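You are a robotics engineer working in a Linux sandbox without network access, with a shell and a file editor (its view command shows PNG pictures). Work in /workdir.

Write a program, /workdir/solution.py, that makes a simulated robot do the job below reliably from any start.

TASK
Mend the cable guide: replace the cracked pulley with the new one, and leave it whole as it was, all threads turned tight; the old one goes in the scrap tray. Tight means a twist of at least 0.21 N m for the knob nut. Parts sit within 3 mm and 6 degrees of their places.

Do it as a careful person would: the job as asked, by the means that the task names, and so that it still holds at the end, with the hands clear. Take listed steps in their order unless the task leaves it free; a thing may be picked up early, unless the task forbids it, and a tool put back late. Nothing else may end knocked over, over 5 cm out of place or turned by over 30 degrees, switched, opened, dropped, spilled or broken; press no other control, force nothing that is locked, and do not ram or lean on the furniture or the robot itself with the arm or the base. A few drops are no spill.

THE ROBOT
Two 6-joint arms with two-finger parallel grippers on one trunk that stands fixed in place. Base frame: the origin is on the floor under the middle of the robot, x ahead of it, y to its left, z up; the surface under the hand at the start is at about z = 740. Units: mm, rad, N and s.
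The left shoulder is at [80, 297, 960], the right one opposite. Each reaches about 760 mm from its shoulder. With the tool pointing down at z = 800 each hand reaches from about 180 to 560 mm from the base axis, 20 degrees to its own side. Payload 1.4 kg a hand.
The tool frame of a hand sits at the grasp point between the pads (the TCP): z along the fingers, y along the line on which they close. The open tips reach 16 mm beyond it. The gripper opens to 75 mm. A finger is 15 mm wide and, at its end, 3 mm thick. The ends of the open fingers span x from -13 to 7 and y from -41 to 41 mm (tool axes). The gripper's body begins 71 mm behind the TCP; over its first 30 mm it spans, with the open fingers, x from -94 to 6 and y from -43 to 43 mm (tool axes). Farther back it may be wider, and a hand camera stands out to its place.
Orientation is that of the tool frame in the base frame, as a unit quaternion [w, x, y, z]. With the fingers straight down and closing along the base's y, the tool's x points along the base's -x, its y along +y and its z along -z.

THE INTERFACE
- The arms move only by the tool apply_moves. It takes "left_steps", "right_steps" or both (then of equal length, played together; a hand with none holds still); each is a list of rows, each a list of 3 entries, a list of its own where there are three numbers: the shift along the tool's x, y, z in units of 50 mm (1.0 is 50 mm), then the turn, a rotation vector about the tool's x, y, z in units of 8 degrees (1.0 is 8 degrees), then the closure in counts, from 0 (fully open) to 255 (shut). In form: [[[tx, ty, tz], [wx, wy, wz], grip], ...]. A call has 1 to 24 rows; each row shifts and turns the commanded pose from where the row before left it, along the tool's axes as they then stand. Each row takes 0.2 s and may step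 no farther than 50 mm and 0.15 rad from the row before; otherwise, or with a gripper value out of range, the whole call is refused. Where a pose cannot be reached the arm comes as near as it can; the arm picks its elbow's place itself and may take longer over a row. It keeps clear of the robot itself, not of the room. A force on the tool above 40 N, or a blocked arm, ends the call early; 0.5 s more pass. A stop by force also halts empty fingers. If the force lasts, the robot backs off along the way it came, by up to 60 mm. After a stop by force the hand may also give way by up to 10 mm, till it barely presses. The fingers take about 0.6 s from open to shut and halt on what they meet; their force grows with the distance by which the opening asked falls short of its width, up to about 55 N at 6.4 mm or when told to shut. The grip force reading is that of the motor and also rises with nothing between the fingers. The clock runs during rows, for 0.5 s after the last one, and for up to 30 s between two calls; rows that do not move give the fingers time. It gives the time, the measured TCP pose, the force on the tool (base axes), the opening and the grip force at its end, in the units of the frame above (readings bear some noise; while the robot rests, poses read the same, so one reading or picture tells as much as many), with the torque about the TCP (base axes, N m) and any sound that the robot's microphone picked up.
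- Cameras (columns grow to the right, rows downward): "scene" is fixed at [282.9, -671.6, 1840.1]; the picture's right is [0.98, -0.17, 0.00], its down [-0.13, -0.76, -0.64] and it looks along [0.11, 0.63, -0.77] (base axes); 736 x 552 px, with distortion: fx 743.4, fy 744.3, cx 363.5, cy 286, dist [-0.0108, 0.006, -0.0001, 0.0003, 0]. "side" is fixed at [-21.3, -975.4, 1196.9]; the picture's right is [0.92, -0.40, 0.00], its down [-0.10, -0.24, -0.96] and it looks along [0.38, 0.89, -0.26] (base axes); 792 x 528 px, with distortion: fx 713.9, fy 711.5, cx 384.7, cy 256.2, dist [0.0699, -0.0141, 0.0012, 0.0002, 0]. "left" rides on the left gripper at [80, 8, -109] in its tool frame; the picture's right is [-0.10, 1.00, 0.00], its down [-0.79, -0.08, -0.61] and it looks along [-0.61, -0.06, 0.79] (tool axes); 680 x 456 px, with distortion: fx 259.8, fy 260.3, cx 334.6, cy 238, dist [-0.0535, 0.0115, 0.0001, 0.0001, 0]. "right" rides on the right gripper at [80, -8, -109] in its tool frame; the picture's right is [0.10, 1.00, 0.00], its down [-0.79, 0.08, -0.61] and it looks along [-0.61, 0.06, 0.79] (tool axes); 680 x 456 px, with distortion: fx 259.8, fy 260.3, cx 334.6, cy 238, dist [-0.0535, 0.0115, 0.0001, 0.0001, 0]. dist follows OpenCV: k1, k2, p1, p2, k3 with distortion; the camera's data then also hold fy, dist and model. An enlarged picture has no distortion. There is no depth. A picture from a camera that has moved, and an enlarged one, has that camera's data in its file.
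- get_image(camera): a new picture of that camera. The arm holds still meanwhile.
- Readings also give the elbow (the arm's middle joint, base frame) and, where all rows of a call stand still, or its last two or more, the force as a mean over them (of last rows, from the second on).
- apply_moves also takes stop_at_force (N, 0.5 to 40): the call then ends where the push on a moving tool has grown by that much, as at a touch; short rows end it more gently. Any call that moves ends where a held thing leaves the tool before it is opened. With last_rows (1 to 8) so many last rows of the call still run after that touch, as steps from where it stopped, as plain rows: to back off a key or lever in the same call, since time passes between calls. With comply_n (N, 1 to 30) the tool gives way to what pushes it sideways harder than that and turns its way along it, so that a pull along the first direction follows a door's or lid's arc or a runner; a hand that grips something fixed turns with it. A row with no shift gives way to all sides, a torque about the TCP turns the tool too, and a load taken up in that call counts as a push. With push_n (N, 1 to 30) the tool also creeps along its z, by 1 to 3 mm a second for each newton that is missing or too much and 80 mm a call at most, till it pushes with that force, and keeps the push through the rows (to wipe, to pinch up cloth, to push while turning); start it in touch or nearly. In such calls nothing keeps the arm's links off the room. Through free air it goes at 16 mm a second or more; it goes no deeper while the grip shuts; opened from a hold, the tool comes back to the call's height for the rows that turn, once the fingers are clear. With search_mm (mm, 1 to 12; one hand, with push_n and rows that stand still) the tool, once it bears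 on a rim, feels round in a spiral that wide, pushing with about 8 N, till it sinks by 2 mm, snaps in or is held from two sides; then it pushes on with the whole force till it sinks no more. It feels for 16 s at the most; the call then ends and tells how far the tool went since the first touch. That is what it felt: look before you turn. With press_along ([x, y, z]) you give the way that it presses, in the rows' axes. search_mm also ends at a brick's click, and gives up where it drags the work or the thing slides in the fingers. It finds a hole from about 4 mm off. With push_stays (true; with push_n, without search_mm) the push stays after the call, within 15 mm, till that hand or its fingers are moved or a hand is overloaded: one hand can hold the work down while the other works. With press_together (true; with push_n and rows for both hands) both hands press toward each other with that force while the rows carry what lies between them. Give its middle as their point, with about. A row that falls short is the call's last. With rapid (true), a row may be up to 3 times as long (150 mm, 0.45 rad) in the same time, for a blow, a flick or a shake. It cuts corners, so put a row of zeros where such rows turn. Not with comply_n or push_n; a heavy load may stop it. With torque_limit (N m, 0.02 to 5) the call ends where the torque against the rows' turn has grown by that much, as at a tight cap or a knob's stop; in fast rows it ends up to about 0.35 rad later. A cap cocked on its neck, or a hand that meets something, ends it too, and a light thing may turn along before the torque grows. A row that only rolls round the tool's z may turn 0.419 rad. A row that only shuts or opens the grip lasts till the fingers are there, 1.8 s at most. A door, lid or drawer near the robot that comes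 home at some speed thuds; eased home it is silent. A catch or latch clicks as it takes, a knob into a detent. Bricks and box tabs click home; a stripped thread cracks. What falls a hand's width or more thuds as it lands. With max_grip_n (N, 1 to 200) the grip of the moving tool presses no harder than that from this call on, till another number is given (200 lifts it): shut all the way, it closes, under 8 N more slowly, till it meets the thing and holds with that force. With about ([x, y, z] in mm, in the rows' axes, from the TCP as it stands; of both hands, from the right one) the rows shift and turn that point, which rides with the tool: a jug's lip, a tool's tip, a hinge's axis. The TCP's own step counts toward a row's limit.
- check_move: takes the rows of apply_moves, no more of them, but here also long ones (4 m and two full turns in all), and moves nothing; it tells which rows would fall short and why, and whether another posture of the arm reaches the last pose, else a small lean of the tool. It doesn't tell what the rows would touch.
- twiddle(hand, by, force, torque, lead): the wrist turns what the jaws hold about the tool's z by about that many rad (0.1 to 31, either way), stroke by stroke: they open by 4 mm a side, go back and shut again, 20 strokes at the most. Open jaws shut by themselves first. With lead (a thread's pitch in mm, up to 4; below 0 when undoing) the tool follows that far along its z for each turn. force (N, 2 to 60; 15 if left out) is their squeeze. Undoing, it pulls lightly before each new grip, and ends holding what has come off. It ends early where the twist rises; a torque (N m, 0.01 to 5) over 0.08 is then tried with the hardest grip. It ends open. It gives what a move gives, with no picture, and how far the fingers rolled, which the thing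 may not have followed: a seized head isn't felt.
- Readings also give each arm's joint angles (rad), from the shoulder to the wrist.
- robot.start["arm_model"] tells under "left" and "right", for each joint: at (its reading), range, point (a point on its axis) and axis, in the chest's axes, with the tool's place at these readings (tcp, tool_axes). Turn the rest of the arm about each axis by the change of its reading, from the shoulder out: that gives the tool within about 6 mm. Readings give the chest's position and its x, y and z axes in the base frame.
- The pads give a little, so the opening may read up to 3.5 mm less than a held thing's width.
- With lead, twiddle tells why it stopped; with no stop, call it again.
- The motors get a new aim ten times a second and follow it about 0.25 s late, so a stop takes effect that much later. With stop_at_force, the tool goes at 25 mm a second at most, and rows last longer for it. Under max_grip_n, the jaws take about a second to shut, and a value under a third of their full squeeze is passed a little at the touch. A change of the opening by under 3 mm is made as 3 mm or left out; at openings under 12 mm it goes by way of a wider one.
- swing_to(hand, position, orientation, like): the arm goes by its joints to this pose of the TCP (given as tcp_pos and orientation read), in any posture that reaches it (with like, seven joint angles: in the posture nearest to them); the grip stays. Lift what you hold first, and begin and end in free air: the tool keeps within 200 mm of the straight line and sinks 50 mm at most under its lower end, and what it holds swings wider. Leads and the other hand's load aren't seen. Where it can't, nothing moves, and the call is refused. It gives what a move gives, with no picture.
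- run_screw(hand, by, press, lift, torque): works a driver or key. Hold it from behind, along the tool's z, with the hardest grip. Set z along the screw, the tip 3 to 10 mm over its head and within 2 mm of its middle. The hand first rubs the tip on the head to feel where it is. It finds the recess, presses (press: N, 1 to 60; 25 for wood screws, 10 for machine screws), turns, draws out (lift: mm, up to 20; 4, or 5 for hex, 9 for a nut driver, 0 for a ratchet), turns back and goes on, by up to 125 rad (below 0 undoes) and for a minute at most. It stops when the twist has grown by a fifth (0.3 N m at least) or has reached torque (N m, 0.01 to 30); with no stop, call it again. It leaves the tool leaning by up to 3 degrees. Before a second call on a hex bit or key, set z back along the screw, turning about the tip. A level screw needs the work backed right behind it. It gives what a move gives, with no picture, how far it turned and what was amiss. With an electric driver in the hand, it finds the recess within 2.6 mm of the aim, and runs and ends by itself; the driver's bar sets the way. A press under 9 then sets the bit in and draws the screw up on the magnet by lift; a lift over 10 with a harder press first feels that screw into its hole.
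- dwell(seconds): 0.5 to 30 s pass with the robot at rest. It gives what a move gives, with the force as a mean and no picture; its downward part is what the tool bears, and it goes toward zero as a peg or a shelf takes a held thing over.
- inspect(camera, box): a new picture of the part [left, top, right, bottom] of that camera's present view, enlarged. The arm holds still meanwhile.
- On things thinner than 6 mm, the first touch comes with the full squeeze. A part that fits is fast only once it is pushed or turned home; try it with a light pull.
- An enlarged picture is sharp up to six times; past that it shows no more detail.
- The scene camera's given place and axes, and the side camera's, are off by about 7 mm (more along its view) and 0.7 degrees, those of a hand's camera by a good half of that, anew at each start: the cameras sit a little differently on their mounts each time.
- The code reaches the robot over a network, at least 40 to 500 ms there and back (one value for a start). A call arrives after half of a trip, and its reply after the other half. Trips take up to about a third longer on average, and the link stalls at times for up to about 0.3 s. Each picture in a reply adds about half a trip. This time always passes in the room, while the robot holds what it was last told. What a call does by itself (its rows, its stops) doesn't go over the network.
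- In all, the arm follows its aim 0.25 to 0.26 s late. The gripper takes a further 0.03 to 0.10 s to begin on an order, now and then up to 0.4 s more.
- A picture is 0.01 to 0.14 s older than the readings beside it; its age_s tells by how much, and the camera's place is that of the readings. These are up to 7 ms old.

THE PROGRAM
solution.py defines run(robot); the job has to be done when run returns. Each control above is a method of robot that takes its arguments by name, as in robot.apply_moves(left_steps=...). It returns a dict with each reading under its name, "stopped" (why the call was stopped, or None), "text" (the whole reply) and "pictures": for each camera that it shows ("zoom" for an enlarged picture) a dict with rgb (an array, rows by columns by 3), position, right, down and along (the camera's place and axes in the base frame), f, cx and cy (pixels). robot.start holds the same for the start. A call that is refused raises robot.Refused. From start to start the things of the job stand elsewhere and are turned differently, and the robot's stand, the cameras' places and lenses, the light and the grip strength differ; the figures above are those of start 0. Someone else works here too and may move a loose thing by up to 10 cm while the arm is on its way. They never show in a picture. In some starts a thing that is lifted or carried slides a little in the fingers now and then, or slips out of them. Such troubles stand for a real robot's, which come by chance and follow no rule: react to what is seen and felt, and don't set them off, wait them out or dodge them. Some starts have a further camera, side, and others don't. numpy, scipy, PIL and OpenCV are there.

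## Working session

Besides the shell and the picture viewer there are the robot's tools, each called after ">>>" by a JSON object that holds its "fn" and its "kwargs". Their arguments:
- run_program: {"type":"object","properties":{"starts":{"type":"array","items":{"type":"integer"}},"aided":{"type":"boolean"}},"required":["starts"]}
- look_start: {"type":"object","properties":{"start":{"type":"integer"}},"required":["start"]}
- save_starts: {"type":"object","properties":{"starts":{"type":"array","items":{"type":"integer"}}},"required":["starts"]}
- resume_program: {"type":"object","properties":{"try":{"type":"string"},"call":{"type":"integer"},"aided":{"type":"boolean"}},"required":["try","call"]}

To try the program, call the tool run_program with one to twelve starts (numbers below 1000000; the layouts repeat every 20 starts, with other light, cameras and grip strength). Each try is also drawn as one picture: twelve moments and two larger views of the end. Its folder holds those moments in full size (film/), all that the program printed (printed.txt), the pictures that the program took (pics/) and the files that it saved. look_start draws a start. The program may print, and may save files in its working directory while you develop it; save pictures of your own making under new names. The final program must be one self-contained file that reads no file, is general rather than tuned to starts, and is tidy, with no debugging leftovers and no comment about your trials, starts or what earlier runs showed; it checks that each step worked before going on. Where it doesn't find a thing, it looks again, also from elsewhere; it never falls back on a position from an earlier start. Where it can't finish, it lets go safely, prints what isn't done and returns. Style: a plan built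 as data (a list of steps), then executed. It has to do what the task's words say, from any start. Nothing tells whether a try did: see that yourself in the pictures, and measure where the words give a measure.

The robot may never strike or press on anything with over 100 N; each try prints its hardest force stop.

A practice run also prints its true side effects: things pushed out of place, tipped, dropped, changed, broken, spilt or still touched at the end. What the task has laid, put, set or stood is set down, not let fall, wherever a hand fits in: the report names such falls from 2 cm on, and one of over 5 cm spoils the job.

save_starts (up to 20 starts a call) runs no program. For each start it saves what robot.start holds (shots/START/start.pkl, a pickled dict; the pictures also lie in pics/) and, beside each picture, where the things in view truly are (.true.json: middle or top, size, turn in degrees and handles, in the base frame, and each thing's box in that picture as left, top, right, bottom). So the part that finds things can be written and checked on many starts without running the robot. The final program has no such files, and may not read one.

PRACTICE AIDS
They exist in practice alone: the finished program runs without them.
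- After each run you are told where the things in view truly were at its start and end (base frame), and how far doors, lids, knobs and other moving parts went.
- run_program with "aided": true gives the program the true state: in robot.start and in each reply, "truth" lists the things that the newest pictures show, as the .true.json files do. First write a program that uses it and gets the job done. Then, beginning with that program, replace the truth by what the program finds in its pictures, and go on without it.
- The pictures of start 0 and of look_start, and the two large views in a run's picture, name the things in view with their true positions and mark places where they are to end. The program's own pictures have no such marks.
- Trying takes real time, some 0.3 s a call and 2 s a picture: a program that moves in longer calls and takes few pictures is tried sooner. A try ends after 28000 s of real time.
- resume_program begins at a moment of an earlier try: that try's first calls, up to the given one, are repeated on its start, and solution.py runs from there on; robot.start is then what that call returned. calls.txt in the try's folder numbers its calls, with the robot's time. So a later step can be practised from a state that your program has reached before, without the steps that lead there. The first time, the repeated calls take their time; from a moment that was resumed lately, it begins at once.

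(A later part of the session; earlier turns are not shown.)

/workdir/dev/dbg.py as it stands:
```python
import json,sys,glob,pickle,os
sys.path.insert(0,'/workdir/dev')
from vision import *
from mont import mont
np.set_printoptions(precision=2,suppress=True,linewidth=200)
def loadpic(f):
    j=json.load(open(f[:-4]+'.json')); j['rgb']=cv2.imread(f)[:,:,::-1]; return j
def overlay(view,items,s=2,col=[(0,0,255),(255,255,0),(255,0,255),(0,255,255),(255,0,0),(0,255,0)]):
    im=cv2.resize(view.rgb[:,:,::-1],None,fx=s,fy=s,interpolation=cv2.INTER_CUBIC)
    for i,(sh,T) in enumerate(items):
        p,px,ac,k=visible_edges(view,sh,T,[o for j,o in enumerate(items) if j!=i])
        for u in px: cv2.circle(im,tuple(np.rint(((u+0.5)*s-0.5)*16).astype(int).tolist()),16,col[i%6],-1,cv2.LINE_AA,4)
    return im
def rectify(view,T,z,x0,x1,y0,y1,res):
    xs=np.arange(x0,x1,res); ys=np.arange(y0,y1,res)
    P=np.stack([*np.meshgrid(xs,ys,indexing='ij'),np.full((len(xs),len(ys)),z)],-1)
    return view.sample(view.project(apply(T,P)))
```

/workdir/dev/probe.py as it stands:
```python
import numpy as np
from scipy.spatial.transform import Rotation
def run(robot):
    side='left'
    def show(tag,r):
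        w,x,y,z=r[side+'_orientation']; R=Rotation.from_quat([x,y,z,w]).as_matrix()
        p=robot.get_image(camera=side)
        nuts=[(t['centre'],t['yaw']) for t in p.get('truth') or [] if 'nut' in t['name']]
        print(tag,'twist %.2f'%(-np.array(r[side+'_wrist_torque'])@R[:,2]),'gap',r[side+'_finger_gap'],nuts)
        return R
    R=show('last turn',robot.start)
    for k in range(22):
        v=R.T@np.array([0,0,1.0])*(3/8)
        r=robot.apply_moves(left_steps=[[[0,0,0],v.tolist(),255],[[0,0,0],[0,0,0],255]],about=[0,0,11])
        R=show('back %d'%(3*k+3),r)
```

```bash
cd /workdir && cmp solution.py dev/final_v1.py; cat > dev/t22.py <<'E'
import sys
for d in sys.argv[1:]:
    L=[l.split() for l in open('/workdir/runs/%s/calls.txt'%d) if l[0].isdigit()]
    n=len(L); out=[]
    for a,b in zip(L[n-235:],L[n-234:]):
        out.append('%s%s:%.1f'%(b[0],'' if b[3]=='apply_moves' else b[3][0],float(b[1])-float(a[1])))
    print(d,' '.join(out),'\n')
E
python3 dev/t22.py 033_start1215 033_start75 033_start74
```

```text
033_start1215 492:3.3 493:1.5 494:3.3 495:2.9 496:3.2 497:1.5 498:3.3 499i:0.2 500i:1.3 501:3.9 502:3.3 503:1.4 504:3.3 505:2.7 506:3.3 507:1.4 508:1.7 509:3.7 510:1.5 511:2.6 512:3.3 513:1.4 514:1.7 515:3.7 516i:0.2 517i:0.8 518:2.2 519:1.5 520:2.9 521:3.2 522:1.5 523:1.7 524:3.7 525:1.5 526:1.4 527:2.9 528:3.3 529:1.5 530:1.7 531:3.6 532:1.5 533:2.9 534:3.3 535:1.5 536:1.6 537:3.7 538i:0.2 539i:0.7 540:2.5 541:1.4 542:2.7 543:3.3 544:1.4 545:1.7 546:3.9 547i:0.2 548i:0.7 549:2.3 550:2.7 551:3.2 552:1.5 553:1.7 554:3.7 555i:0.1 556i:1.4 557:2.3 558:1.4 559:1.5 560:1.5 561:2.0 562:2.1 563:2.1 564:2.1 565:2.1 566:2.0 567:2.1 568:2.1 569:2.1 570:2.0 571:1.5 572:1.7 573:3.7 574i:0.1 575i:1.6 576:2.5 577:1.5 578:1.4 579:2.1 580:2.1 581:2.0 582:1.7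 583:1.7 584:1.7 585:1.4 586:2.1 587i:0.2 588i:1.0 589:7.9 590:1.2 591:4.6 592i:0.1 593i:0.9 594:4.2 595i:0.2 596i:0.7 597:3.4 598:2.3 599:1.9 600:2.1 601i:0.1 602i:1.2 603:3.7 604i:0.1 605i:0.7 606:3.2 607i:0.1 608:3.0 609:2.1 610i:0.1 611:3.1 612:1.5 613:2.0 614i:0.2 615i:0.5 616:2.3 617:4.6 618i:0.2 619i:0.6 620:3.2 621i:0.1 622:3.5 623:3.9 624:1.5 625:3.9 626:1.5 627:2.9 628:3.9 629:1.4 630:3.9 631:1.5 632:2.7 633:3.9 634:1.4 635:4.0 636i:0.2 637i:0.9 638:2.5 639:2.7 640:3.9 641:1.5 642:3.9 643:2.7 644:3.9 645:1.5 646:1.6 647:4.3 648:1.5 649:1.5 650:2.8 651:3.9 652:1.5 653:1.7 654:4.3 655i:0.2 656i:0.9 657:3.8 658:3.8 659:1.5 660:1.7 661:4.4 662i:0.1 663i:0.9 664:2.8 665:2.8 666:3.9 667:1.5 668:1.7 669:4.3 670i:0.1 671i:1.0 672:2.7 673:2.7 674:3.9 675:1.5 676:1.7 677:4.3 678i:0.1 679i:1.0 680:2.7 681:1.4 682:1.5 683:1.5 684:2.0 685:2.1 686:2.1 687:2.1 688:2.0 689:2.1 690:2.1 691:2.1 692:2.0 693:2.1 694:2.1 695:2.1 696:2.1 697:2.0 698:1.5 699:1.7 700:4.3 701i:0.1 702i:0.9 703:2.8 704:1.5 705:1.4 706:2.1 707:2.1 708:2.1 709:2.1 710:2.0 711:2.1 712:2.1 713:2.0 714:2.1 715:2.1 716:2.0 717:2.1 718:1.7 719:1.6 720:1.7 721:1.5 722:2.0 723i:0.2 724i:0.7 725:5.7 

033_start75 617:1.7 618:1.9 619:4.3 620:1.7 621:3.1 622:4.0 623:1.7 624:1.8 625:4.4 626:1.7 627:1.7 628:3.1 629:3.9 630:1.7 631:1.9 632:4.5 633i:0.4 634i:1.5 635:3.1 636:3.1 637:3.9 638:1.8 639:1.9 640:4.3 641i:0.4 642i:1.4 643:3.0 644:2.2 645:1.7 646:2.4 647:2.3 648:2.3 649:2.3 650:2.3 651:2.3 652:2.4 653:2.3 654:2.3 655:2.3 656:2.3 657:2.3 658:1.9 659:1.7 660:1.7 661:4.3 662i:0.4 663i:1.2 664:2.8 665:1.7 666:1.7 667:2.3 668:2.3 669:2.3 670:2.3 671:2.3 672:2.3 673:2.3 674:2.3 675:2.3 676:2.3 677:2.3 678:2.3 679:2.1 680:1.7 681:1.9 682:4.4 683i:0.4 684i:1.1 685:2.9 686:1.7 687:1.9 688:1.7 689:1.9 690:1.9 691:1.9 692:1.7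 693:2.4 694i:0.4 695i:1.1 696:8.0 697:1.5 698:5.0 699i:0.4 700i:1.3 701:4.7 702i:0.4 703i:2.0 704:4.0 705:2.5 706:2.1 707:2.3 708i:0.4 709i:2.0 710:4.7 711i:0.4 712i:1.3 713:3.1 714i:0.4 715:2.8 716i:0.4 717:2.5 718:1.7 719:1.7 720:1.7 721i:0.4 722:2.5 723:1.7 724:1.7 725:1.7 726i:0.4 727:2.7 728:1.7 729i:0.4 730:2.7 731:1.7 732:1.7 733:1.7 734i:0.4 735:3.0 736:2.1 737:2.2 738i:0.4 739:3.8 740:1.7 741:2.4 742i:0.4 743i:1.3 744:2.9 745:4.9 746i:0.4 747i:1.2 748:3.9 749i:0.4 750:3.4 751:1.7 752:2.9 753:4.1 754:1.7 755:4.2 756:1.6 757:3.0 758:4.1 759:1.9 760:4.2 761:3.1 762:4.2 763:1.7 764:4.2 765i:0.4 766i:2.1 767:4.2 768:4.1 769:1.7 770:4.1 771:1.7 772:1.7 773:3.1 774:4.1 775:1.7 776:1.9 777:4.5 778:1.7 779:3.1 780:4.2 781:1.7 782:1.9 783:4.5 784i:0.4 785i:1.9 786:3.9 787:4.1 788:1.7 789:1.9 790:4.5 791:3.1 792:4.1 793:1.7 794:1.9 795:4.6 796i:0.4 797i:1.9 798:3.1 799:3.1 800:4.1 801:1.7 802:1.9 803:4.6 804i:0.4 805i:2.0 806:2.8 807:1.7 808:1.8 809:1.7 810:2.3 811:2.3 812:2.3 813:2.3 814:2.3 815:2.4 816:2.3 817:2.3 818:2.3 819:2.3 820:2.3 821:2.4 822:2.3 823:2.3 824:1.7 825:1.7 826:4.5 827i:0.5 828i:2.2 829:2.8 830:1.7 831:1.9 832:1.7 833:2.4 834:2.3 835:2.3 836:2.3 837:2.3 838:2.3 839:2.3 840:2.3 841:2.3 842:2.3 843:2.3 844:2.4 845:1.9 846:1.7 847:2.3 848i:0.4 849i:1.3 850:5.9 

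033_start74 432i:1.2 433:2.7 434:4.9 435i:0.3 436i:1.1 437:3.5 438i:0.4 439:3.6 440:1.6 441:3.1 442:4.0 443:1.7 444:4.1 445:1.6 446:1.7 447:2.8 448:4.1 449:1.7 450:4.1 451:2.9 452:4.1 453:1.7 454:4.1 455i:0.3 456i:1.2 457:2.6 458:3.0 459:4.3 460:2.1 461:4.0 462:3.1 463:4.1 464:1.6 465:1.9 466:4.5 467:1.7 468:2.8 469:4.1 470:1.7 471:1.9 472:4.5 473i:0.3 474i:1.2 475:2.5 476:3.1 477:4.1 478:1.6 479:1.8 480:4.5 481:1.7 482:2.9 483:4.1 484:1.6 485:1.8 486:4.5 487:3.0 488:4.1 489:1.7 490:1.9 491:4.5 492i:0.3 493i:1.2 494:2.8 495:1.7 496:2.3 497:2.3 498:2.3 499:2.3 500:2.2 501:2.3 502:2.3 503:2.3 504:2.3 505:2.3 506:2.2 507:2.3 508:2.2 509:2.3 510:1.7 511:1.9 512:4.5 513i:0.3 514i:1.9 515:2.5 516:2.0 517:1.7 518:2.2 519:2.2 520:2.3 521:2.3 522:2.3 523:2.2 524:2.3 525:2.2 526:2.4 527:2.2 528:2.3 529:2.2 530:2.3 531:1.9 532:1.6 533:2.2 534i:0.4 535i:1.2 536:3.3 537:4.4 538i:0.3 539i:1.3 540:4.5 541i:0.4 542i:1.6 543:3.7 544:2.5 545:1.6 546:1.7 547:1.6 548:2.1 549:2.3 550i:0.3 551i:1.4 552:4.0 553i:0.3 554i:1.0 555:3.2 556i:0.4 557:3.2 558:2.1 559i:0.3 560:3.0 561:1.8 562:2.3 563i:0.3 564i:0.8 565:2.2 566:4.9 567i:0.3 568i:2.1 569:4.0 570i:0.3 571:4.8 572:4.1 573:1.6 574:4.1 575:1.7 576:2.8 577:4.1 578:1.6 579:4.1 580:2.9 581:4.1 582:1.7 583:4.0 584i:0.4 585i:2.0 586:4.0 587:4.1 588:1.7 589:4.1 590:2.9 591:4.1 592:1.7 593:1.9 594:4.5 595:3.0 596:4.1 597:1.6 598:1.9 599:4.5 600i:0.3 601i:2.0 602:4.0 603:4.1 604:1.7 605:1.9 606:4.6 607i:0.3 608i:2.4 609:4.4 610:4.1 611:1.7 612:1.8 613:4.5 614i:0.3 615i:2.1 616:2.9 617:2.8 618:4.1 619:1.6 620:1.9 621:4.6 622i:0.3 623i:1.9 624:3.4 625:1.6 626:2.3 627:2.3 628:2.2 629:2.3 630:2.2 631:2.3 632:2.3 633:2.3 634:2.3 635:2.2 636:2.3 637:2.3 638:2.3 639:2.3 640:1.7 641:1.9 642:4.5 643i:0.3 644i:1.4 645:2.8 646:1.7 647:2.3 648:2.2 649:2.3 650:2.2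 651:2.3 652:2.2 653:2.3 654:2.3 655:2.2 656:2.3 657:2.3 658:2.3 659:1.9 660:1.9 661:1.6 662:2.3 663i:0.4 664i:1.0 665:5.5 
```

View /workdir/runs/033_start1215/film.png

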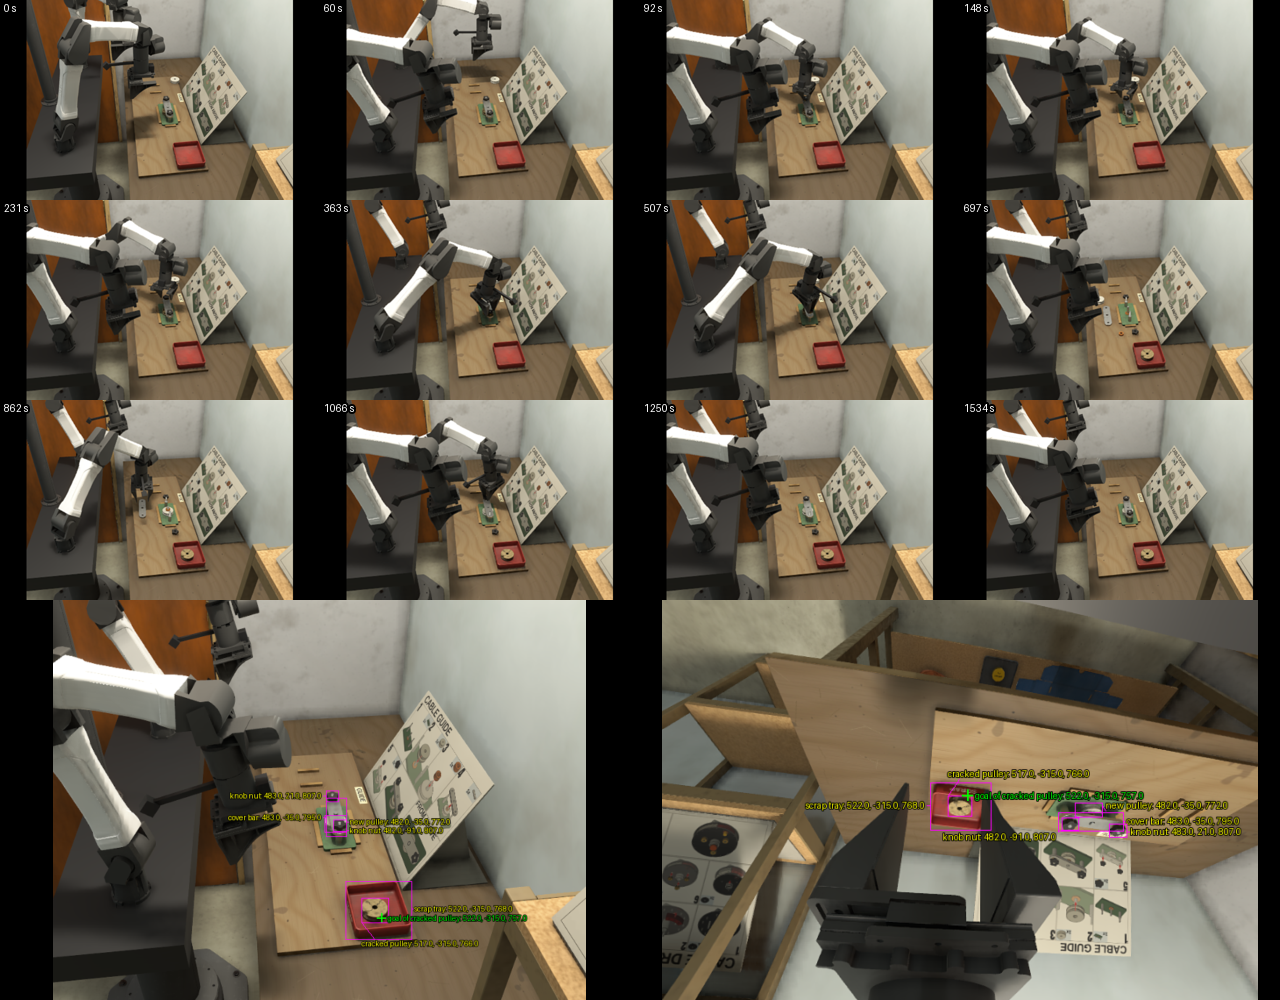

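View /workdir/runs/033_start75/film.png

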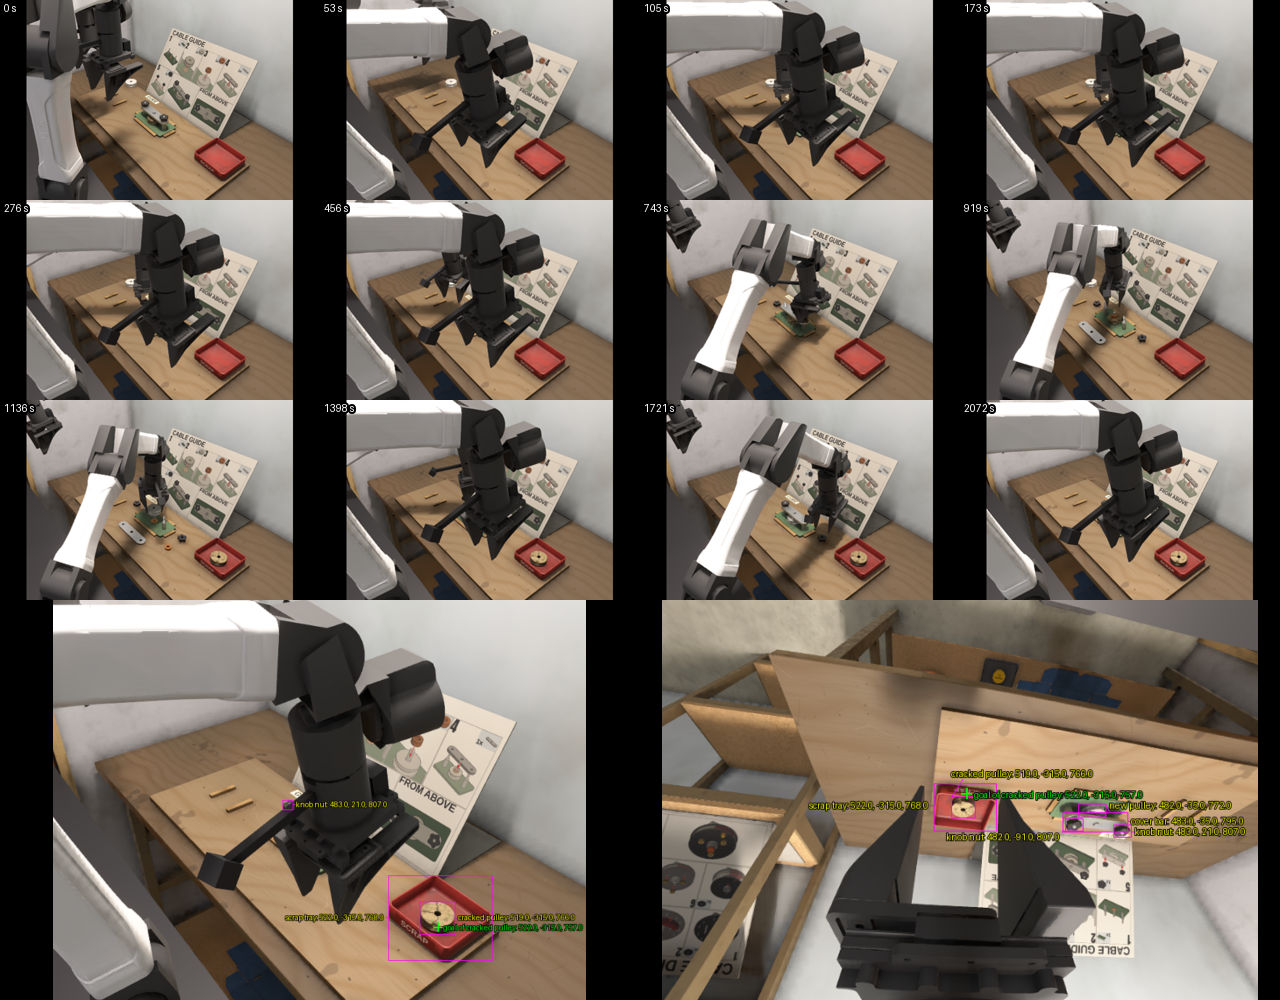

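```bash
cd /workdir && sed -i "s/    side='left'/    side=min(('left','right'),key=lambda s:robot.start[s+'_tcp_pos'][2])/; s/robot.apply_moves(left_steps=\(.*\),about=/robot.apply_moves(**{side+'_steps':\1},about=/" dev/probe.py && cat dev/probe.py && cp dev/probe.py solution.py && python3 -c "import solution"
```

```text
import numpy as np
from scipy.spatial.transform import Rotation
def run(robot):
    side=min(('left','right'),key=lambda s:robot.start[s+'_tcp_pos'][2])
    def show(tag,r):
        w,x,y,z=r[side+'_orientation']; R=Rotation.from_quat([x,y,z,w]).as_matrix()
        p=robot.get_image(camera=side)
        nuts=[(t['centre'],t['yaw']) for t in p.get('truth') or [] if 'nut' in t['name']]
        print(tag,'twist %.2f'%(-np.array(r[side+'_wrist_torque'])@R[:,2]),'gap',r[side+'_finger_gap'],nuts)
        return R
    R=show('last turn',robot.start)
    for k in range(22):
        v=R.T@np.array([0,0,1.0])*(3/8)
        r=robot.apply_moves(**{side+'_steps':[[[0,0,0],v.tolist(),255],[[0,0,0],[0,0,0],255]]},about=[0,0,11])
        R=show('back %d'%(3*k+3),r)
```

>>> {"fn": "resume_program", "kwargs": {"try": "033_start1215", "call": 584, "aided": true}}

```text
start 1215: the program ran to its end; ended at 1266 s after 45 calls; force stops 0; side effects: guide nut0 is still touched; picture: runs/034_start1215/film.png
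truly, at the start (base frame, mm): new pulley middle [570.0, 256.0, 762.0], turned 66.0 degrees; cover bar middle [482.0, -35.0, 795.0], turned -90.0 degrees; knob nut middle [482.0, 21.0, 807.0], turned -90.0 degrees; knob nut middle [482.0, -91.0, 807.0], turned -90.0 degrees; cracked pulley middle [482.0, -35.0, 772.0], turned -90.0 degrees; guide scrap top [522.0, -315.0, 757.0], turned -90.0 degrees; guide parts board middle [452.0, -35.0, 751.0], turned -90.0 degrees; guide frame middle [482.0, -35.0, 785.0], turned -90.0 degrees; scrap tray middle [522.0, -315.0, 768.0], turned -90.0 degrees; guide leaflet middle [691.0, -35.0, 873.0], turned -90.0 degrees
truly, at the end (base frame, mm): new pulley middle [482.0, -36.0, 772.0], turned 48.0 degrees; cover bar middle [483.0, -36.0, 795.0], turned -90.0 degrees; knob nut middle [482.0, 21.0, 807.0], turned 141.0 degrees; knob nut middle [494.0, -172.0, 761.0], turned 66.0 degrees; cracked pulley middle [517.0, -315.0, 766.0], turned -149.0 degrees; guide scrap top [522.0, -315.0, 757.0], turned -90.0 degrees; guide frame middle [482.0, -35.0, 785.0], turned -89.0 degrees; guide parts board middle [452.0, -35.0, 751.0], turned -90.0 degrees; guide leaflet middle [691.0, -35.0, 873.0], turned -90.0 degrees; scrap tray middle [522.0, -315.0, 768.0], turned -90.0 degrees
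last turn twist 0.58 gap 27.6 [([483.0, 21.0, 807.0], 84.0), ([494.0, -172.0, 761.0], 66.0)]
back 3 twist 0.16 gap 27.6 [([483.0, 21.0, 807.0], 83.0), ([494.0, -172.0, 761.0], 66.0)]
back 6 twist -0.26 gap 27.6 [([483.0, 21.0, 807.0], 83.0), ([494.0, -172.0, 761.0], 66.0)]
back 9 twist -0.46 gap 27.6 [([482.0, 21.0, 807.0], 84.0), ([494.0, -172.0, 761.0], 66.0)]
back 12 twist -0.57 gap 27.6 [([482.0, 21.0, 807.0], 85.0), ([494.0, -172.0, 761.0], 66.0)]
back 15 twist -0.56 gap 27.6 [([482.0, 21.0, 807.0], 88.0), ([494.0, -172.0, 761.0], 66.0)]
back 18 twist -0.48 gap 27.6 [([482.0, 21.0, 807.0], 91.0), ([494.0, -172.0, 761.0], 66.0)]
back 21 twist -0.42 gap 27.6 [([482.0, 21.0, 807.0], 94.0), ([494.0, -172.0, 761.0], 66.0)]
back 24 twist -0.35 gap 27.6 [([482.0, 21.0, 807.0], 98.0), ([494.0, -172.0, 761.0], 66.0)]
back 27 twist -0.31 gap 27.6 [([482.0, 21.0, 807.0], 101.0), ([494.0, -172.0, 761.0], 66.0)]
back 30 twist -0.27 gap 27.6 [([482.0, 21.0, 807.0], 104.0), ([494.0, -172.0, 761.0], 66.0)]
back 33 twist -0.28 gap 27.6 [([482.0, 21.0, 807.0], 108.0), ([494.0, -172.0, 761.0], 66.0)]
back 36 twist -0.23 gap 27.6 [([482.0, 21.0, 807.0], 111.0), ([494.0, -172.0, 761.0], 66.0)]
back 39 twist -0.24 gap 27.6 [([482.0, 21.0, 807.0], 114.0), ([494.0, -172.0, 761.0], 66.0)]
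back 42 twist -0.21 gap 27.6 [([482.0, 21.0, 807.0], 117.0), ([494.0, -172.0, 761.0], 66.0)]
back 45 twist -0.16 gap 27.6 [([482.0, 21.0, 807.0], 120.0), ([494.0, -172.0, 761.0], 66.0)]
back 48 twist -0.19 gap 27.6 [([482.0, 21.0, 807.0], 123.0), ([494.0, -172.0, 761.0], 66.0)]
back 51 twist -0.15 gap 27.6 [([482.0, 21.0, 807.0], 126.0), ([494.0, -172.0, 761.0], 66.0)]
back 54 twist -0.16 gap 27.6 [([482.0, 21.0, 807.0], 129.0), ([494.0, -172.0, 761.0], 66.0)]
back 57 twist -0.16 gap 27.6 [([482.0, 21.0, 807.0], 132.0), ([494.0, -172.0, 761.0], 66.0)]
back 60 twist -0.14 gap 27.6 [([482.0, 21.0, 807.0], 135.0), ([494.0, -172.0, 761.0], 66.0)]
back 63 twist -0.17 gap 27.6 [([482.0, 21.0, 807.0], 138.0), ([494.0, -172.0, 761.0], 66.0)]
back 66 twist -0.13 gap 27.6 [([482.0, 21.0, 807.0], 141.0), ([494.0, -172.0, 761.0], 66.0)]
```

>>> {"fn": "resume_program", "kwargs": {"try": "033_start75", "call": 691, "aided": true}}

```text
start 75: the program ran to its end; ended at 1744 s after 45 calls; force stops 0; side effects: guide nut0 is still touched; picture: runs/035_start75/film.png
truly, at the start (base frame, mm): new pulley middle [570.0, 256.0, 762.0], turned 66.0 degrees; cover bar middle [482.0, -35.0, 795.0], turned -90.0 degrees; knob nut middle [482.0, 21.0, 807.0], turned -90.0 degrees; knob nut middle [482.0, -91.0, 807.0], turned -90.0 degrees; cracked pulley middle [482.0, -35.0, 772.0], turned -90.0 degrees; guide scrap top [522.0, -315.0, 757.0], turned -90.0 degrees; guide parts board middle [452.0, -35.0, 751.0], turned -90.0 degrees; guide frame middle [482.0, -35.0, 785.0], turned -90.0 degrees; scrap tray middle [522.0, -315.0, 768.0], turned -90.0 degrees; guide leaflet middle [691.0, -35.0, 873.0], turned -90.0 degrees
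truly, at the end (base frame, mm): new pulley middle [482.0, -36.0, 772.0], turned 48.0 degrees; cover bar middle [483.0, -36.0, 795.0], turned -89.0 degrees; knob nut middle [481.0, 21.0, 807.0], turned -109.0 degrees; knob nut middle [496.0, -172.0, 761.0], turned 54.0 degrees; cracked pulley middle [519.0, -315.0, 766.0], turned -148.0 degrees; guide scrap top [522.0, -315.0, 757.0], turned -90.0 degrees; guide frame middle [482.0, -35.0, 785.0], turned -89.0 degrees; guide parts board middle [452.0, -35.0, 751.0], turned -90.0 degrees; guide leaflet middle [691.0, -35.0, 873.0], turned -90.0 degrees; scrap tray middle [522.0, -315.0, 768.0], turned -90.0 degrees
last turn twist 0.55 gap 27.5 [([483.0, 21.0, 807.0], -158.0), ([496.0, -172.0, 761.0], 54.0)]
back 3 twist 0.14 gap 27.5 [([483.0, 20.0, 807.0], -158.0), ([496.0, -172.0, 761.0], 54.0)]
back 6 twist -0.30 gap 27.5 [([483.0, 20.0, 807.0], -158.0), ([496.0, -172.0, 761.0], 54.0)]
back 9 twist -0.55 gap 27.5 [([481.0, 20.0, 807.0], -156.0), ([496.0, -172.0, 761.0], 54.0)]
back 12 twist -0.59 gap 27.5 [([481.0, 21.0, 807.0], -154.0), ([496.0, -172.0, 761.0], 54.0)]
back 15 twist -0.49 gap 27.5 [([481.0, 21.0, 807.0], -151.0), ([496.0, -172.0, 761.0], 54.0)]
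back 18 twist -0.45 gap 27.5 [([481.0, 21.0, 807.0], -148.0), ([496.0, -172.0, 761.0], 54.0)]
back 21 twist -0.45 gap 27.5 [([481.0, 21.0, 807.0], -145.0), ([496.0, -172.0, 761.0], 54.0)]
back 24 twist -0.41 gap 27.5 [([481.0, 21.0, 807.0], -141.0), ([496.0, -172.0, 761.0], 54.0)]
back 27 twist -0.37 gap 27.5 [([481.0, 21.0, 807.0], -138.0), ([496.0, -172.0, 761.0], 54.0)]
back 30 twist -0.33 gap 27.5 [([481.0, 21.0, 807.0], -135.0), ([496.0, -172.0, 761.0], 54.0)]
back 33 twist -0.27 gap 27.5 [([481.0, 21.0, 807.0], -131.0), ([496.0, -172.0, 761.0], 54.0)]
back 36 twist -0.22 gap 27.5 [([481.0, 21.0, 807.0], -128.0), ([496.0, -172.0, 761.0], 54.0)]
back 39 twist -0.22 gap 27.5 [([481.0, 21.0, 807.0], -125.0), ([496.0, -172.0, 761.0], 54.0)]
back 42 twist -0.19 gap 27.5 [([481.0, 21.0, 808.0], -122.0), ([496.0, -172.0, 761.0], 54.0)]
back 45 twist -0.16 gap 27.5 [([481.0, 21.0, 808.0], -119.0), ([496.0, -172.0, 761.0], 54.0)]
back 48 twist -0.17 gap 27.5 [([481.0, 21.0, 808.0], -116.0), ([496.0, -172.0, 761.0], 54.0)]
back 51 twist -0.18 gap 27.5 [([481.0, 21.0, 808.0], -113.0), ([496.0, -172.0, 761.0], 54.0)]
back 54 twist -0.20 gap 27.5 [([481.0, 21.0, 808.0], -110.0), ([496.0, -172.0, 761.0], 54.0)]
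back 57 twist -0.17 gap 27.5 [([481.0, 21.0, 807.0], -109.0), ([496.0, -172.0, 761.0], 54.0)]
back 60 twist -0.17 gap 27.5 [([481.0, 21.0, 807.0], -109.0), ([496.0, -172.0, 761.0], 54.0)]
back 63 twist -0.19 gap 27.5 [([481.0, 21.0, 807.0], -109.0), ([496.0, -172.0, 761.0], 54.0)]
back 66 twist -0.13 gap 27.5 [([481.0, 21.0, 807.0], -109.0), ([496.0, -172.0, 761.0], 54.0)]
```

>>> {"fn": "resume_program", "kwargs": {"try": "033_start74", "call": 531, "aided": true}}

```text
start 74: the program ran to its end; ended at 1287 s after 45 calls; force stops 0; side effects: guide nut0 is still touched; picture: runs/036_start74/film.png
truly, at the start (base frame, mm): new pulley middle [435.0, 277.0, 758.0], turned 11.0 degrees; cover bar middle [382.0, -85.0, 795.0], turned -90.0 degrees; knob nut middle [382.0, -29.0, 807.0], turned -90.0 degrees; knob nut middle [382.0, -141.0, 807.0], turned -90.0 degrees; cracked pulley middle [382.0, -85.0, 772.0], turned -90.0 degrees; guide scrap top [422.0, -365.0, 757.0], turned -90.0 degrees; guide frame middle [382.0, -85.0, 785.0], turned -90.0 degrees; guide parts board middle [352.0, -85.0, 751.0], turned -90.0 degrees; scrap tray middle [422.0, -365.0, 768.0], turned -90.0 degrees; guide leaflet middle [591.0, -85.0, 873.0], turned -90.0 degrees
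truly, at the end (base frame, mm): new pulley middle [382.0, -86.0, 773.0], turned 11.0 degrees; cover bar middle [383.0, -86.0, 795.0], turned -89.0 degrees; knob nut middle [381.0, -29.0, 807.0], turned 75.0 degrees; knob nut middle [394.0, -222.0, 761.0], turned -107.0 degrees; cracked pulley middle [414.0, -373.0, 766.0], turned -156.0 degrees; guide scrap top [422.0, -365.0, 757.0], turned -90.0 degrees; guide frame middle [382.0, -85.0, 785.0], turned -89.0 degrees; guide parts board middle [352.0, -85.0, 751.0], turned -90.0 degrees; guide leaflet middle [591.0, -85.0, 873.0], turned -90.0 degrees; scrap tray middle [422.0, -365.0, 768.0], turned -90.0 degrees
last turn twist 0.67 gap 28.3 [([382.0, -29.0, 807.0], 15.0), ([394.0, -222.0, 761.0], -107.0)]
back 3 twist 0.17 gap 28.3 [([382.0, -29.0, 807.0], 15.0), ([394.0, -222.0, 761.0], -107.0)]
back 6 twist -0.35 gap 28.3 [([382.0, -29.0, 807.0], 16.0), ([394.0, -222.0, 761.0], -107.0)]
back 9 twist -0.52 gap 28.3 [([381.0, -29.0, 807.0], 17.0), ([394.0, -222.0, 761.0], -107.0)]
back 12 twist -0.67 gap 28.3 [([381.0, -29.0, 807.0], 19.0), ([394.0, -222.0, 761.0], -107.0)]
back 15 twist -0.63 gap 28.3 [([381.0, -29.0, 807.0], 22.0), ([394.0, -222.0, 761.0], -107.0)]
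back 18 twist -0.57 gap 28.3 [([381.0, -29.0, 807.0], 26.0), ([394.0, -222.0, 761.0], -107.0)]
back 21 twist -0.51 gap 28.3 [([381.0, -29.0, 808.0], 29.0), ([394.0, -222.0, 761.0], -107.0)]
back 24 twist -0.41 gap 28.3 [([382.0, -29.0, 808.0], 32.0), ([394.0, -222.0, 761.0], -107.0)]
back 27 twist -0.34 gap 28.3 [([382.0, -29.0, 808.0], 35.0), ([394.0, -222.0, 761.0], -107.0)]
back 30 twist -0.30 gap 28.3 [([382.0, -29.0, 808.0], 38.0), ([394.0, -222.0, 761.0], -107.0)]
back 33 twist -0.26 gap 28.3 [([382.0, -29.0, 808.0], 41.0), ([394.0, -222.0, 761.0], -107.0)]
back 36 twist -0.23 gap 28.3 [([382.0, -29.0, 808.0], 45.0), ([394.0, -222.0, 761.0], -107.0)]
back 39 twist -0.26 gap 28.3 [([382.0, -29.0, 808.0], 48.0), ([394.0, -222.0, 761.0], -107.0)]
back 42 twist -0.22 gap 28.3 [([382.0, -29.0, 808.0], 51.0), ([394.0, -222.0, 761.0], -107.0)]
back 45 twist -0.20 gap 28.3 [([382.0, -29.0, 808.0], 54.0), ([394.0, -222.0, 761.0], -107.0)]
back 48 twist -0.17 gap 28.3 [([382.0, -29.0, 808.0], 57.0), ([394.0, -222.0, 761.0], -107.0)]
back 51 twist -0.15 gap 28.3 [([382.0, -29.0, 808.0], 60.0), ([394.0, -222.0, 761.0], -107.0)]
back 54 twist -0.10 gap 28.3 [([382.0, -29.0, 808.0], 63.0), ([394.0, -222.0, 761.0], -107.0)]
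back 57 twist -0.10 gap 28.3 [([382.0, -29.0, 808.0], 66.0), ([394.0, -222.0, 761.0], -107.0)]
back 60 twist -0.09 gap 28.3 [([381.0, -29.0, 808.0], 69.0), ([394.0, -222.0, 761.0], -107.0)]
back 63 twist -0.13 gap 28.3 [([381.0, -29.0, 808.0], 72.0), ([394.0, -222.0, 761.0], -107.0)]
back 66 twist -0.12 gap 28.3 [([381.0, -29.0, 807.0], 75.0), ([394.0, -222.0, 761.0], -107.0)]
```

```bash
cd /workdir && cp dev/final_v1.py solution.py && cmp solution.py runs/033_start75/solution.py && echo restored
```

```text
restored
```

```bash
cd /workdir && cmp solution.py dev/final_v1.py && echo final; python3 - <<'E'
L=[l.split() for l in open('/workdir/runs/033_start75/calls.txt') if l[0].isdigit()]
print(' '.join('%s%s@%.0f:%.1f'%(b[0],'' if b[3]=='apply_moves' else b[3][0],float(b[1]),float(b[1])-float(a[1])) for a,b in zip(L[10:230],L[11:231])))
E
ls runs/033_start75/pics/*.png | xargs -n1 basename | head -130 | tr '\n' ' '; head -5 runs/033_start75/calls.txt; cat dev/raw.py
```

```text
final
12i@36:1.7 13@41:5.4 14i@41:0.4 15@47:5.6 16i@47:0.4 17@53:5.3 18i@53:0.4 19i@56:2.4 20@59:3.6 21i@60:0.4 22@69:9.3 23i@69:0.4 24i@71:1.5 25@75:4.3 26@78:3.5 27i@79:0.4 28i@81:2.2 29@86:4.5 30@87:1.7 31@93:5.5 32i@93:0.4 33i@95:1.4 34@99:4.3 35i@99:0.4 36@102:2.7 37@104:1.7 38@105:1.7 39@109:3.7 40@111:1.7 41@112:1.7 42@117:4.2 43@118:1.7 44@120:1.7 45@123:2.7 46@126:3.7 47@128:1.7 48@130:1.9 49@134:4.1 50@136:1.7 51@138:1.7 52@140:2.7 53@144:3.7 54@146:1.8 55@148:1.8 56@152:4.2 57i@152:0.4 58i@154:1.4 59@156:2.5 60@159:2.7 61@162:3.7 62@164:1.7 63@166:1.9 64@170:4.1 65@173:2.7 66@177:3.7 67@178:1.7 68@180:1.9 69@184:4.1 70@187:2.7 71@191:4.0 72@193:1.7 73@195:1.9 74@199:4.2 75i@199:0.4 76i@200:1.2 77@203:2.5 78@205:1.7 79@207:2.7 80@211:3.8 81@213:1.7 82@217:3.8 83@218:1.7 84@220:1.7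 85@223:2.7 86@226:3.8 87@228:1.7 88@232:3.7 89@234:1.7 90@235:1.8 91@238:2.6 92@242:3.8 93@244:1.7 94@247:3.7 95i@248:0.4 96i@249:1.3 97@252:3.3 98@256:3.7 99@258:1.7 100@261:3.8 101@264:2.5 102@268:3.7 103@269:1.7 104@273:3.7 105@276:2.7 106@279:3.7 107@281:1.8 108@285:3.7 109i@285:0.4 110i@286:1.2 111@290:3.5 112@294:3.8 113@296:1.7 114@299:3.7 115@302:2.7 116@306:3.8 117@307:1.7 118@311:3.7 119@313:1.7 120@315:2.5 121@319:3.7 122@321:1.7 123@324:3.7 124i@325:0.5 125i@326:1.3 126@329:2.4 127@330:1.7 128@333:2.7 129@337:3.8 130@338:1.4 131@341:2.4 132i@341:0.4 133i@342:1.3 134@347:4.6 135@349:1.7 136@352:3.7 137@354:1.7 138@356:1.7 139@360:4.0 140@361:1.5 141@363:1.9 142@365:2.3 143s@367:1.2 144@368:1.6 145@370:2.1 146i@371:0.4 147i@372:1.3 148@375:3.3 149@377:1.7 150s@378:1.1 151@383:5.2 152i@384:0.4 153i@385:1.3 154@390:5.5 155i@391:0.4 156i@392:1.4 157@396:3.7 158i@396:0.4 159i@398:1.3 160@418:20.1 161i@418:0.3 162i@420:1.5 163@437:17.1 164i@437:0.4 165i@438:1.2 166@456:17.8 167i@456:0.4 168i@458:1.4 169@474:16.0 170@478:4.6 171i@479:0.4 172i@480:1.3 173@484:3.5 174i@484:0.4 175i@485:1.2 176@504:18.5 177i@504:0.4 178i@506:1.4 179@522:16.9 180i@523:0.4 181i@524:1.3 182@541:16.7 183i@541:0.4 184i@543:1.4 185@560:17.4 186@564:4.0 187i@564:0.4 188i@566:1.4 189@570:3.7 190i@570:0.4 191i@571:1.4 192@587:15.8 193@590:3.0 194i@591:0.5 195i@593:2.7 196i@596:2.5 197@601:5.0 198i@601:0.4 199i@602:1.2 200@608:5.4 201@610:2.5 202@612:1.7 203@614:2.1 204@618:3.4 205i@618:0.4 206@624:5.6 207i@624:0.4 208i@625:1.4 209@629:3.6 210@631:1.9 211@633:1.7 212@635:2.3 213i@635:0.4 214@643:8.1 215@645:1.7 216@650:5.1 217i@651:0.4 218i@652:0.9 219@656:4.4 220i@656:0.4 221@658:2.1 222@663:4.2 223@664:1.6 224@666:1.9 225@671:4.6 226@672:1.7 227@674:1.7 228@677:2.5 229@681:4.2 230@682:1.7 231@684:1.9
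000_left.png 000_right.png 000_scene.png 000_side.png 004_zoom.png 005_zoom.png 008_zoom.png 011_zoom.png 015_zoom.png 017_zoom.png 020_zoom.png 023_zoom.png 026_zoom.png 027_zoom.png 030_zoom.png 033_zoom.png 034_zoom.png 038_zoom.png 039_zoom.png 046_zoom.png 047_zoom.png 050_zoom.png 079_zoom.png 080_zoom.png 101_zoom.png 102_zoom.png 125_zoom.png 126_zoom.png 141_zoom.png 142_zoom.png 158_zoom.png 159_zoom.png 167_zoom.png 168_zoom.png 183_zoom.png 184_zoom.png 189_zoom.png 190_zoom.png 193_zoom.png 194_zoom.png 196_zoom.png 197_zoom.png 200_zoom.png 201_zoom.png 203_zoom.png 204_zoom.png 207_zoom.png 208_zoom.png 211_zoom.png 212_zoom.png 215_zoom.png 216_zoom.png 218_zoom.png 219_zoom.png 222_zoom.png 223_zoom.png 226_zoom.png 227_zoom.png 230_zoom.png 231_zoom.png 234_zoom.png 235_zoom.png 238_zoom.png 239_zoom.png 240_zoom.png 243_zoom.png 244_zoom.png 250_zoom.png 252_zoom.png 253_zoom.png 259_zoom.png 263_zoom.png 264_zoom.png 266_zoom.png 287_zoom.png 288_zoom.png 307_zoom.png 308_zoom.png 324_zoom.png 325_zoom.png 343_zoom.png 344_zoom.png 346_zoom.png 348_zoom.png 349_zoom.png 354_zoom.png 358_zoom.png 360_zoom.png 365_zoom.png 367_zoom.png 368_zoom.png 373_zoom.png 377_zoom.png 379_zoom.png 387_zoom.png 389_zoom.png 390_zoom.png 395_zoom.png 398_zoom.png 400_zoom.png 406_zoom.png 408_zoom.png 410_zoom.png 412_zoom.png 417_zoom.png 421_zoom.png 427_zoom.png 428_zoom.png 430_zoom.png 431_zoom.png 434_zoom.png 435_zoom.png 437_zoom.png 438_zoom.png 443_zoom.png 445_zoom.png 451_zoom.png 456_zoom.png 457_zoom.png 459_zoom.png 460_zoom.png 465_zoom.png 466_zoom.png 468_zoom.png 469_zoom.png 471_zoom.png 473_zoom.png 478_zoom.png 482_zoom.png 485_zoom.png 1 4.9 s apply_moves
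2 8.6 s apply_moves
3 9.0 s inspect
4 11.2 s inspect
5 16.4 s apply_moves
# usage: raw.py run n n ... -> montage of the zoom pictures of these calls
import sys; sys.path.insert(0,'/workdir/dev')
from ov import *
ims=[]
for n in sys.argv[1:]:
    if '_' in n: d='/workdir/runs/'+n; continue
    im=cv2.resize(cv2.imread(picfile(d,int(n))),(510,342)); cv2.putText(im,n,(5,18),0,.6,(0,255,255),2); ims.append(im)
c=3 if len(ims)>4 else 2
while len(ims)%c: ims.append(ims[0]*0)
cv2.imwrite('/workdir/pics/a.png',np.vstack([np.hstack(ims[i:i+c]) for i in range(0,len(ims),c)]))xargs: basename: terminated by signal 13
```

```bash
cd /workdir && python3 dev/raw.py 033_start75 34 125 132 133 146 147 153 192 195 196 199 205; grep -n "def picfile" -A8 dev/ov.py
```

```text
15:def picfile(d,n,_c={}):
16-    if d not in _c:
17-        fs=sorted(glob.glob(f'{d}/pics/*_zoom.png'),key=lambda f:int(os.path.basename(f).split('_')[0]))
18-        ns=[int(l.split()[0]) for l in open(f'{d}/calls.txt') if l.split()[-1:]==['inspect']]
19-        _c[d]=dict(zip(ns[::-1],fs[::-1]))
20-    return _c[d][n]
21-if __name__=='__main__':
22-    ims=[]
23-    for n in sys.argv[1:]:Traceback (most recent call last):
  File "/workdir/dev/raw.py", line 7, in <module>
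    im=cv2.resize(cv2.imread(picfile(d,int(n))),(510,342)); cv2.putText(im,n,(5,18),0,.6,(0,255,255),2); ims.append(im)
                             ~~~~~~~^^^^^^^^^^
  File "/workdir/dev/ov.py", line 20, in picfile
    return _c[d][n]
           ~~~~~^^^
KeyError: 34
```

```bash
cd /workdir && python3 dev/raw.py 033_start75 33 125 132 133 146 147 153 191 195 196 199 205
```

```text
(no output)
```

View /workdir/pics/a.png

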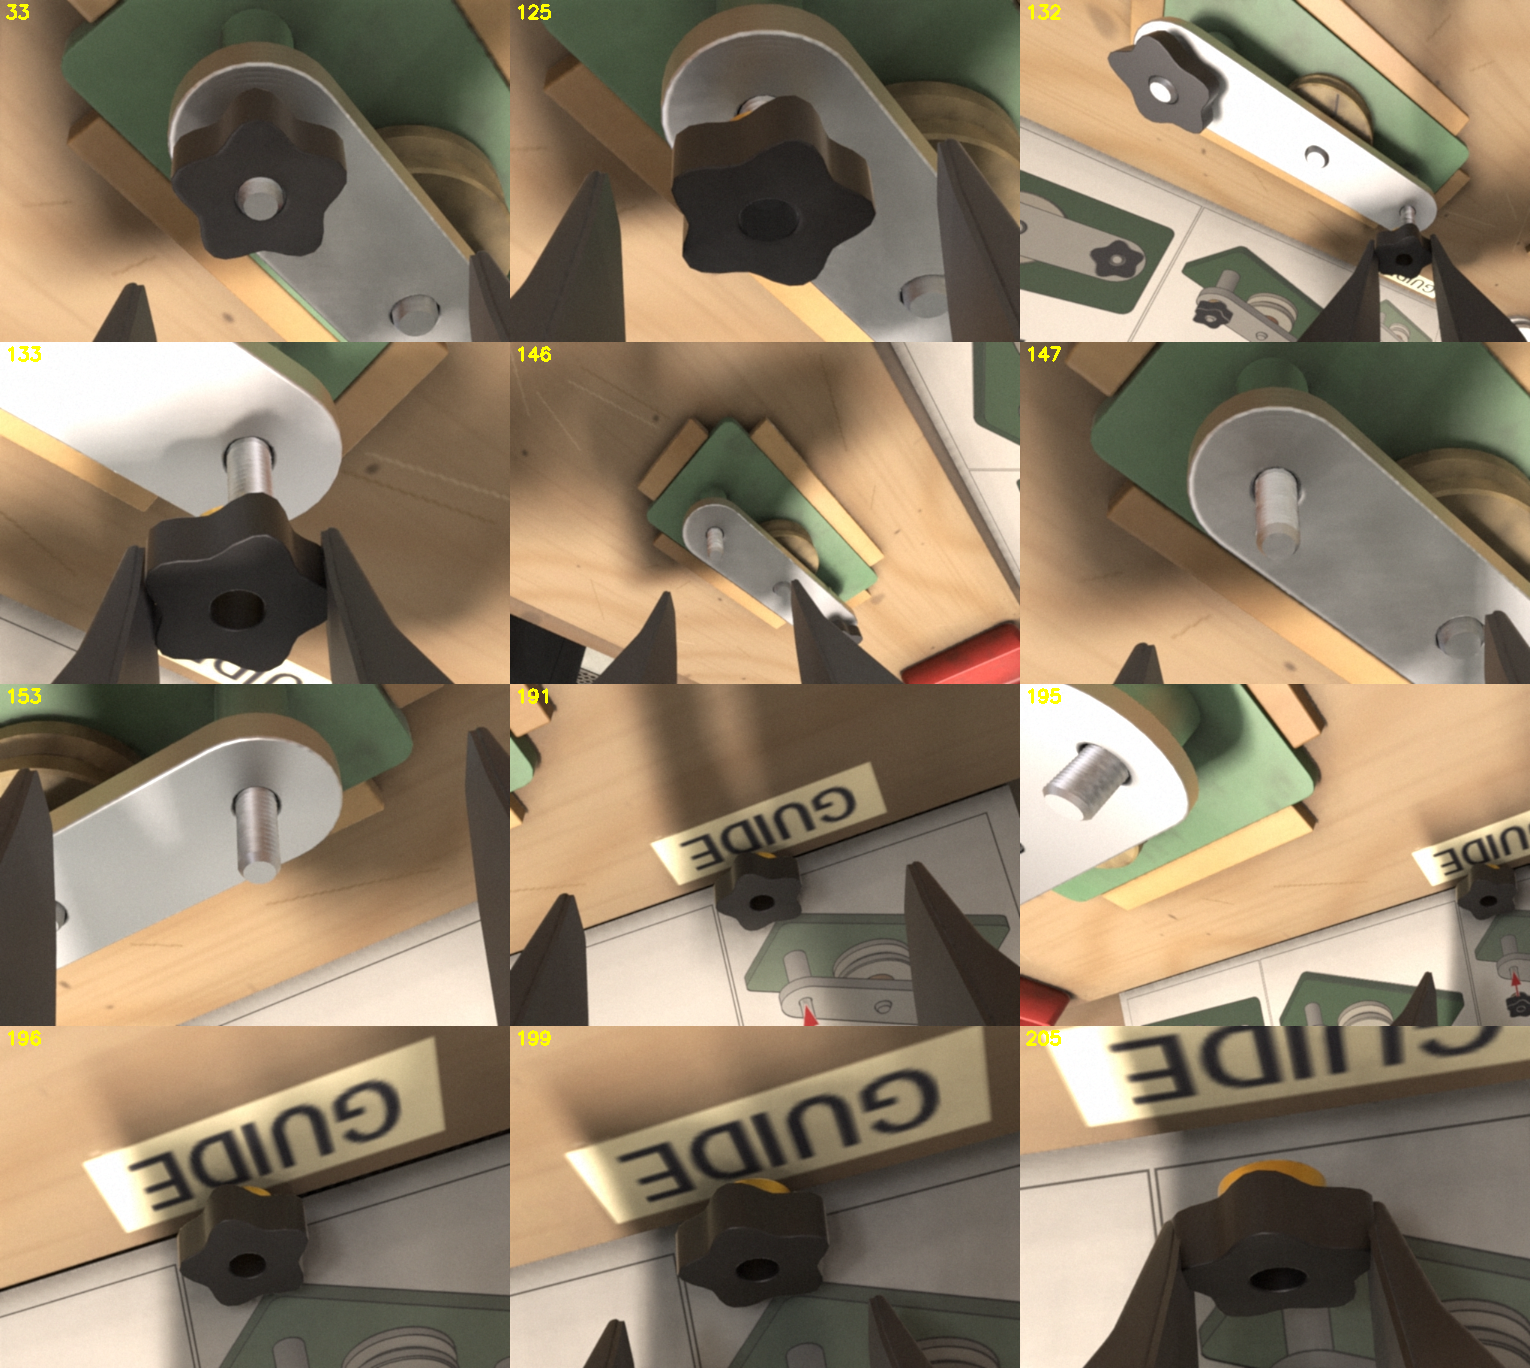

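```bash
cd /workdir && cat > dev/probe2.py <<'E'
import numpy as np
def run(robot):
    r=robot.start
    print(r.get('text','')[:900])
    p=robot.get_image(camera='left')
    print([(t['centre'],t['yaw'],t.get('tilt')) for t in p.get('truth') or [] if 'nut' in t['name']])
E
cp dev/probe2.py solution.py
```

```text
(no output)
```

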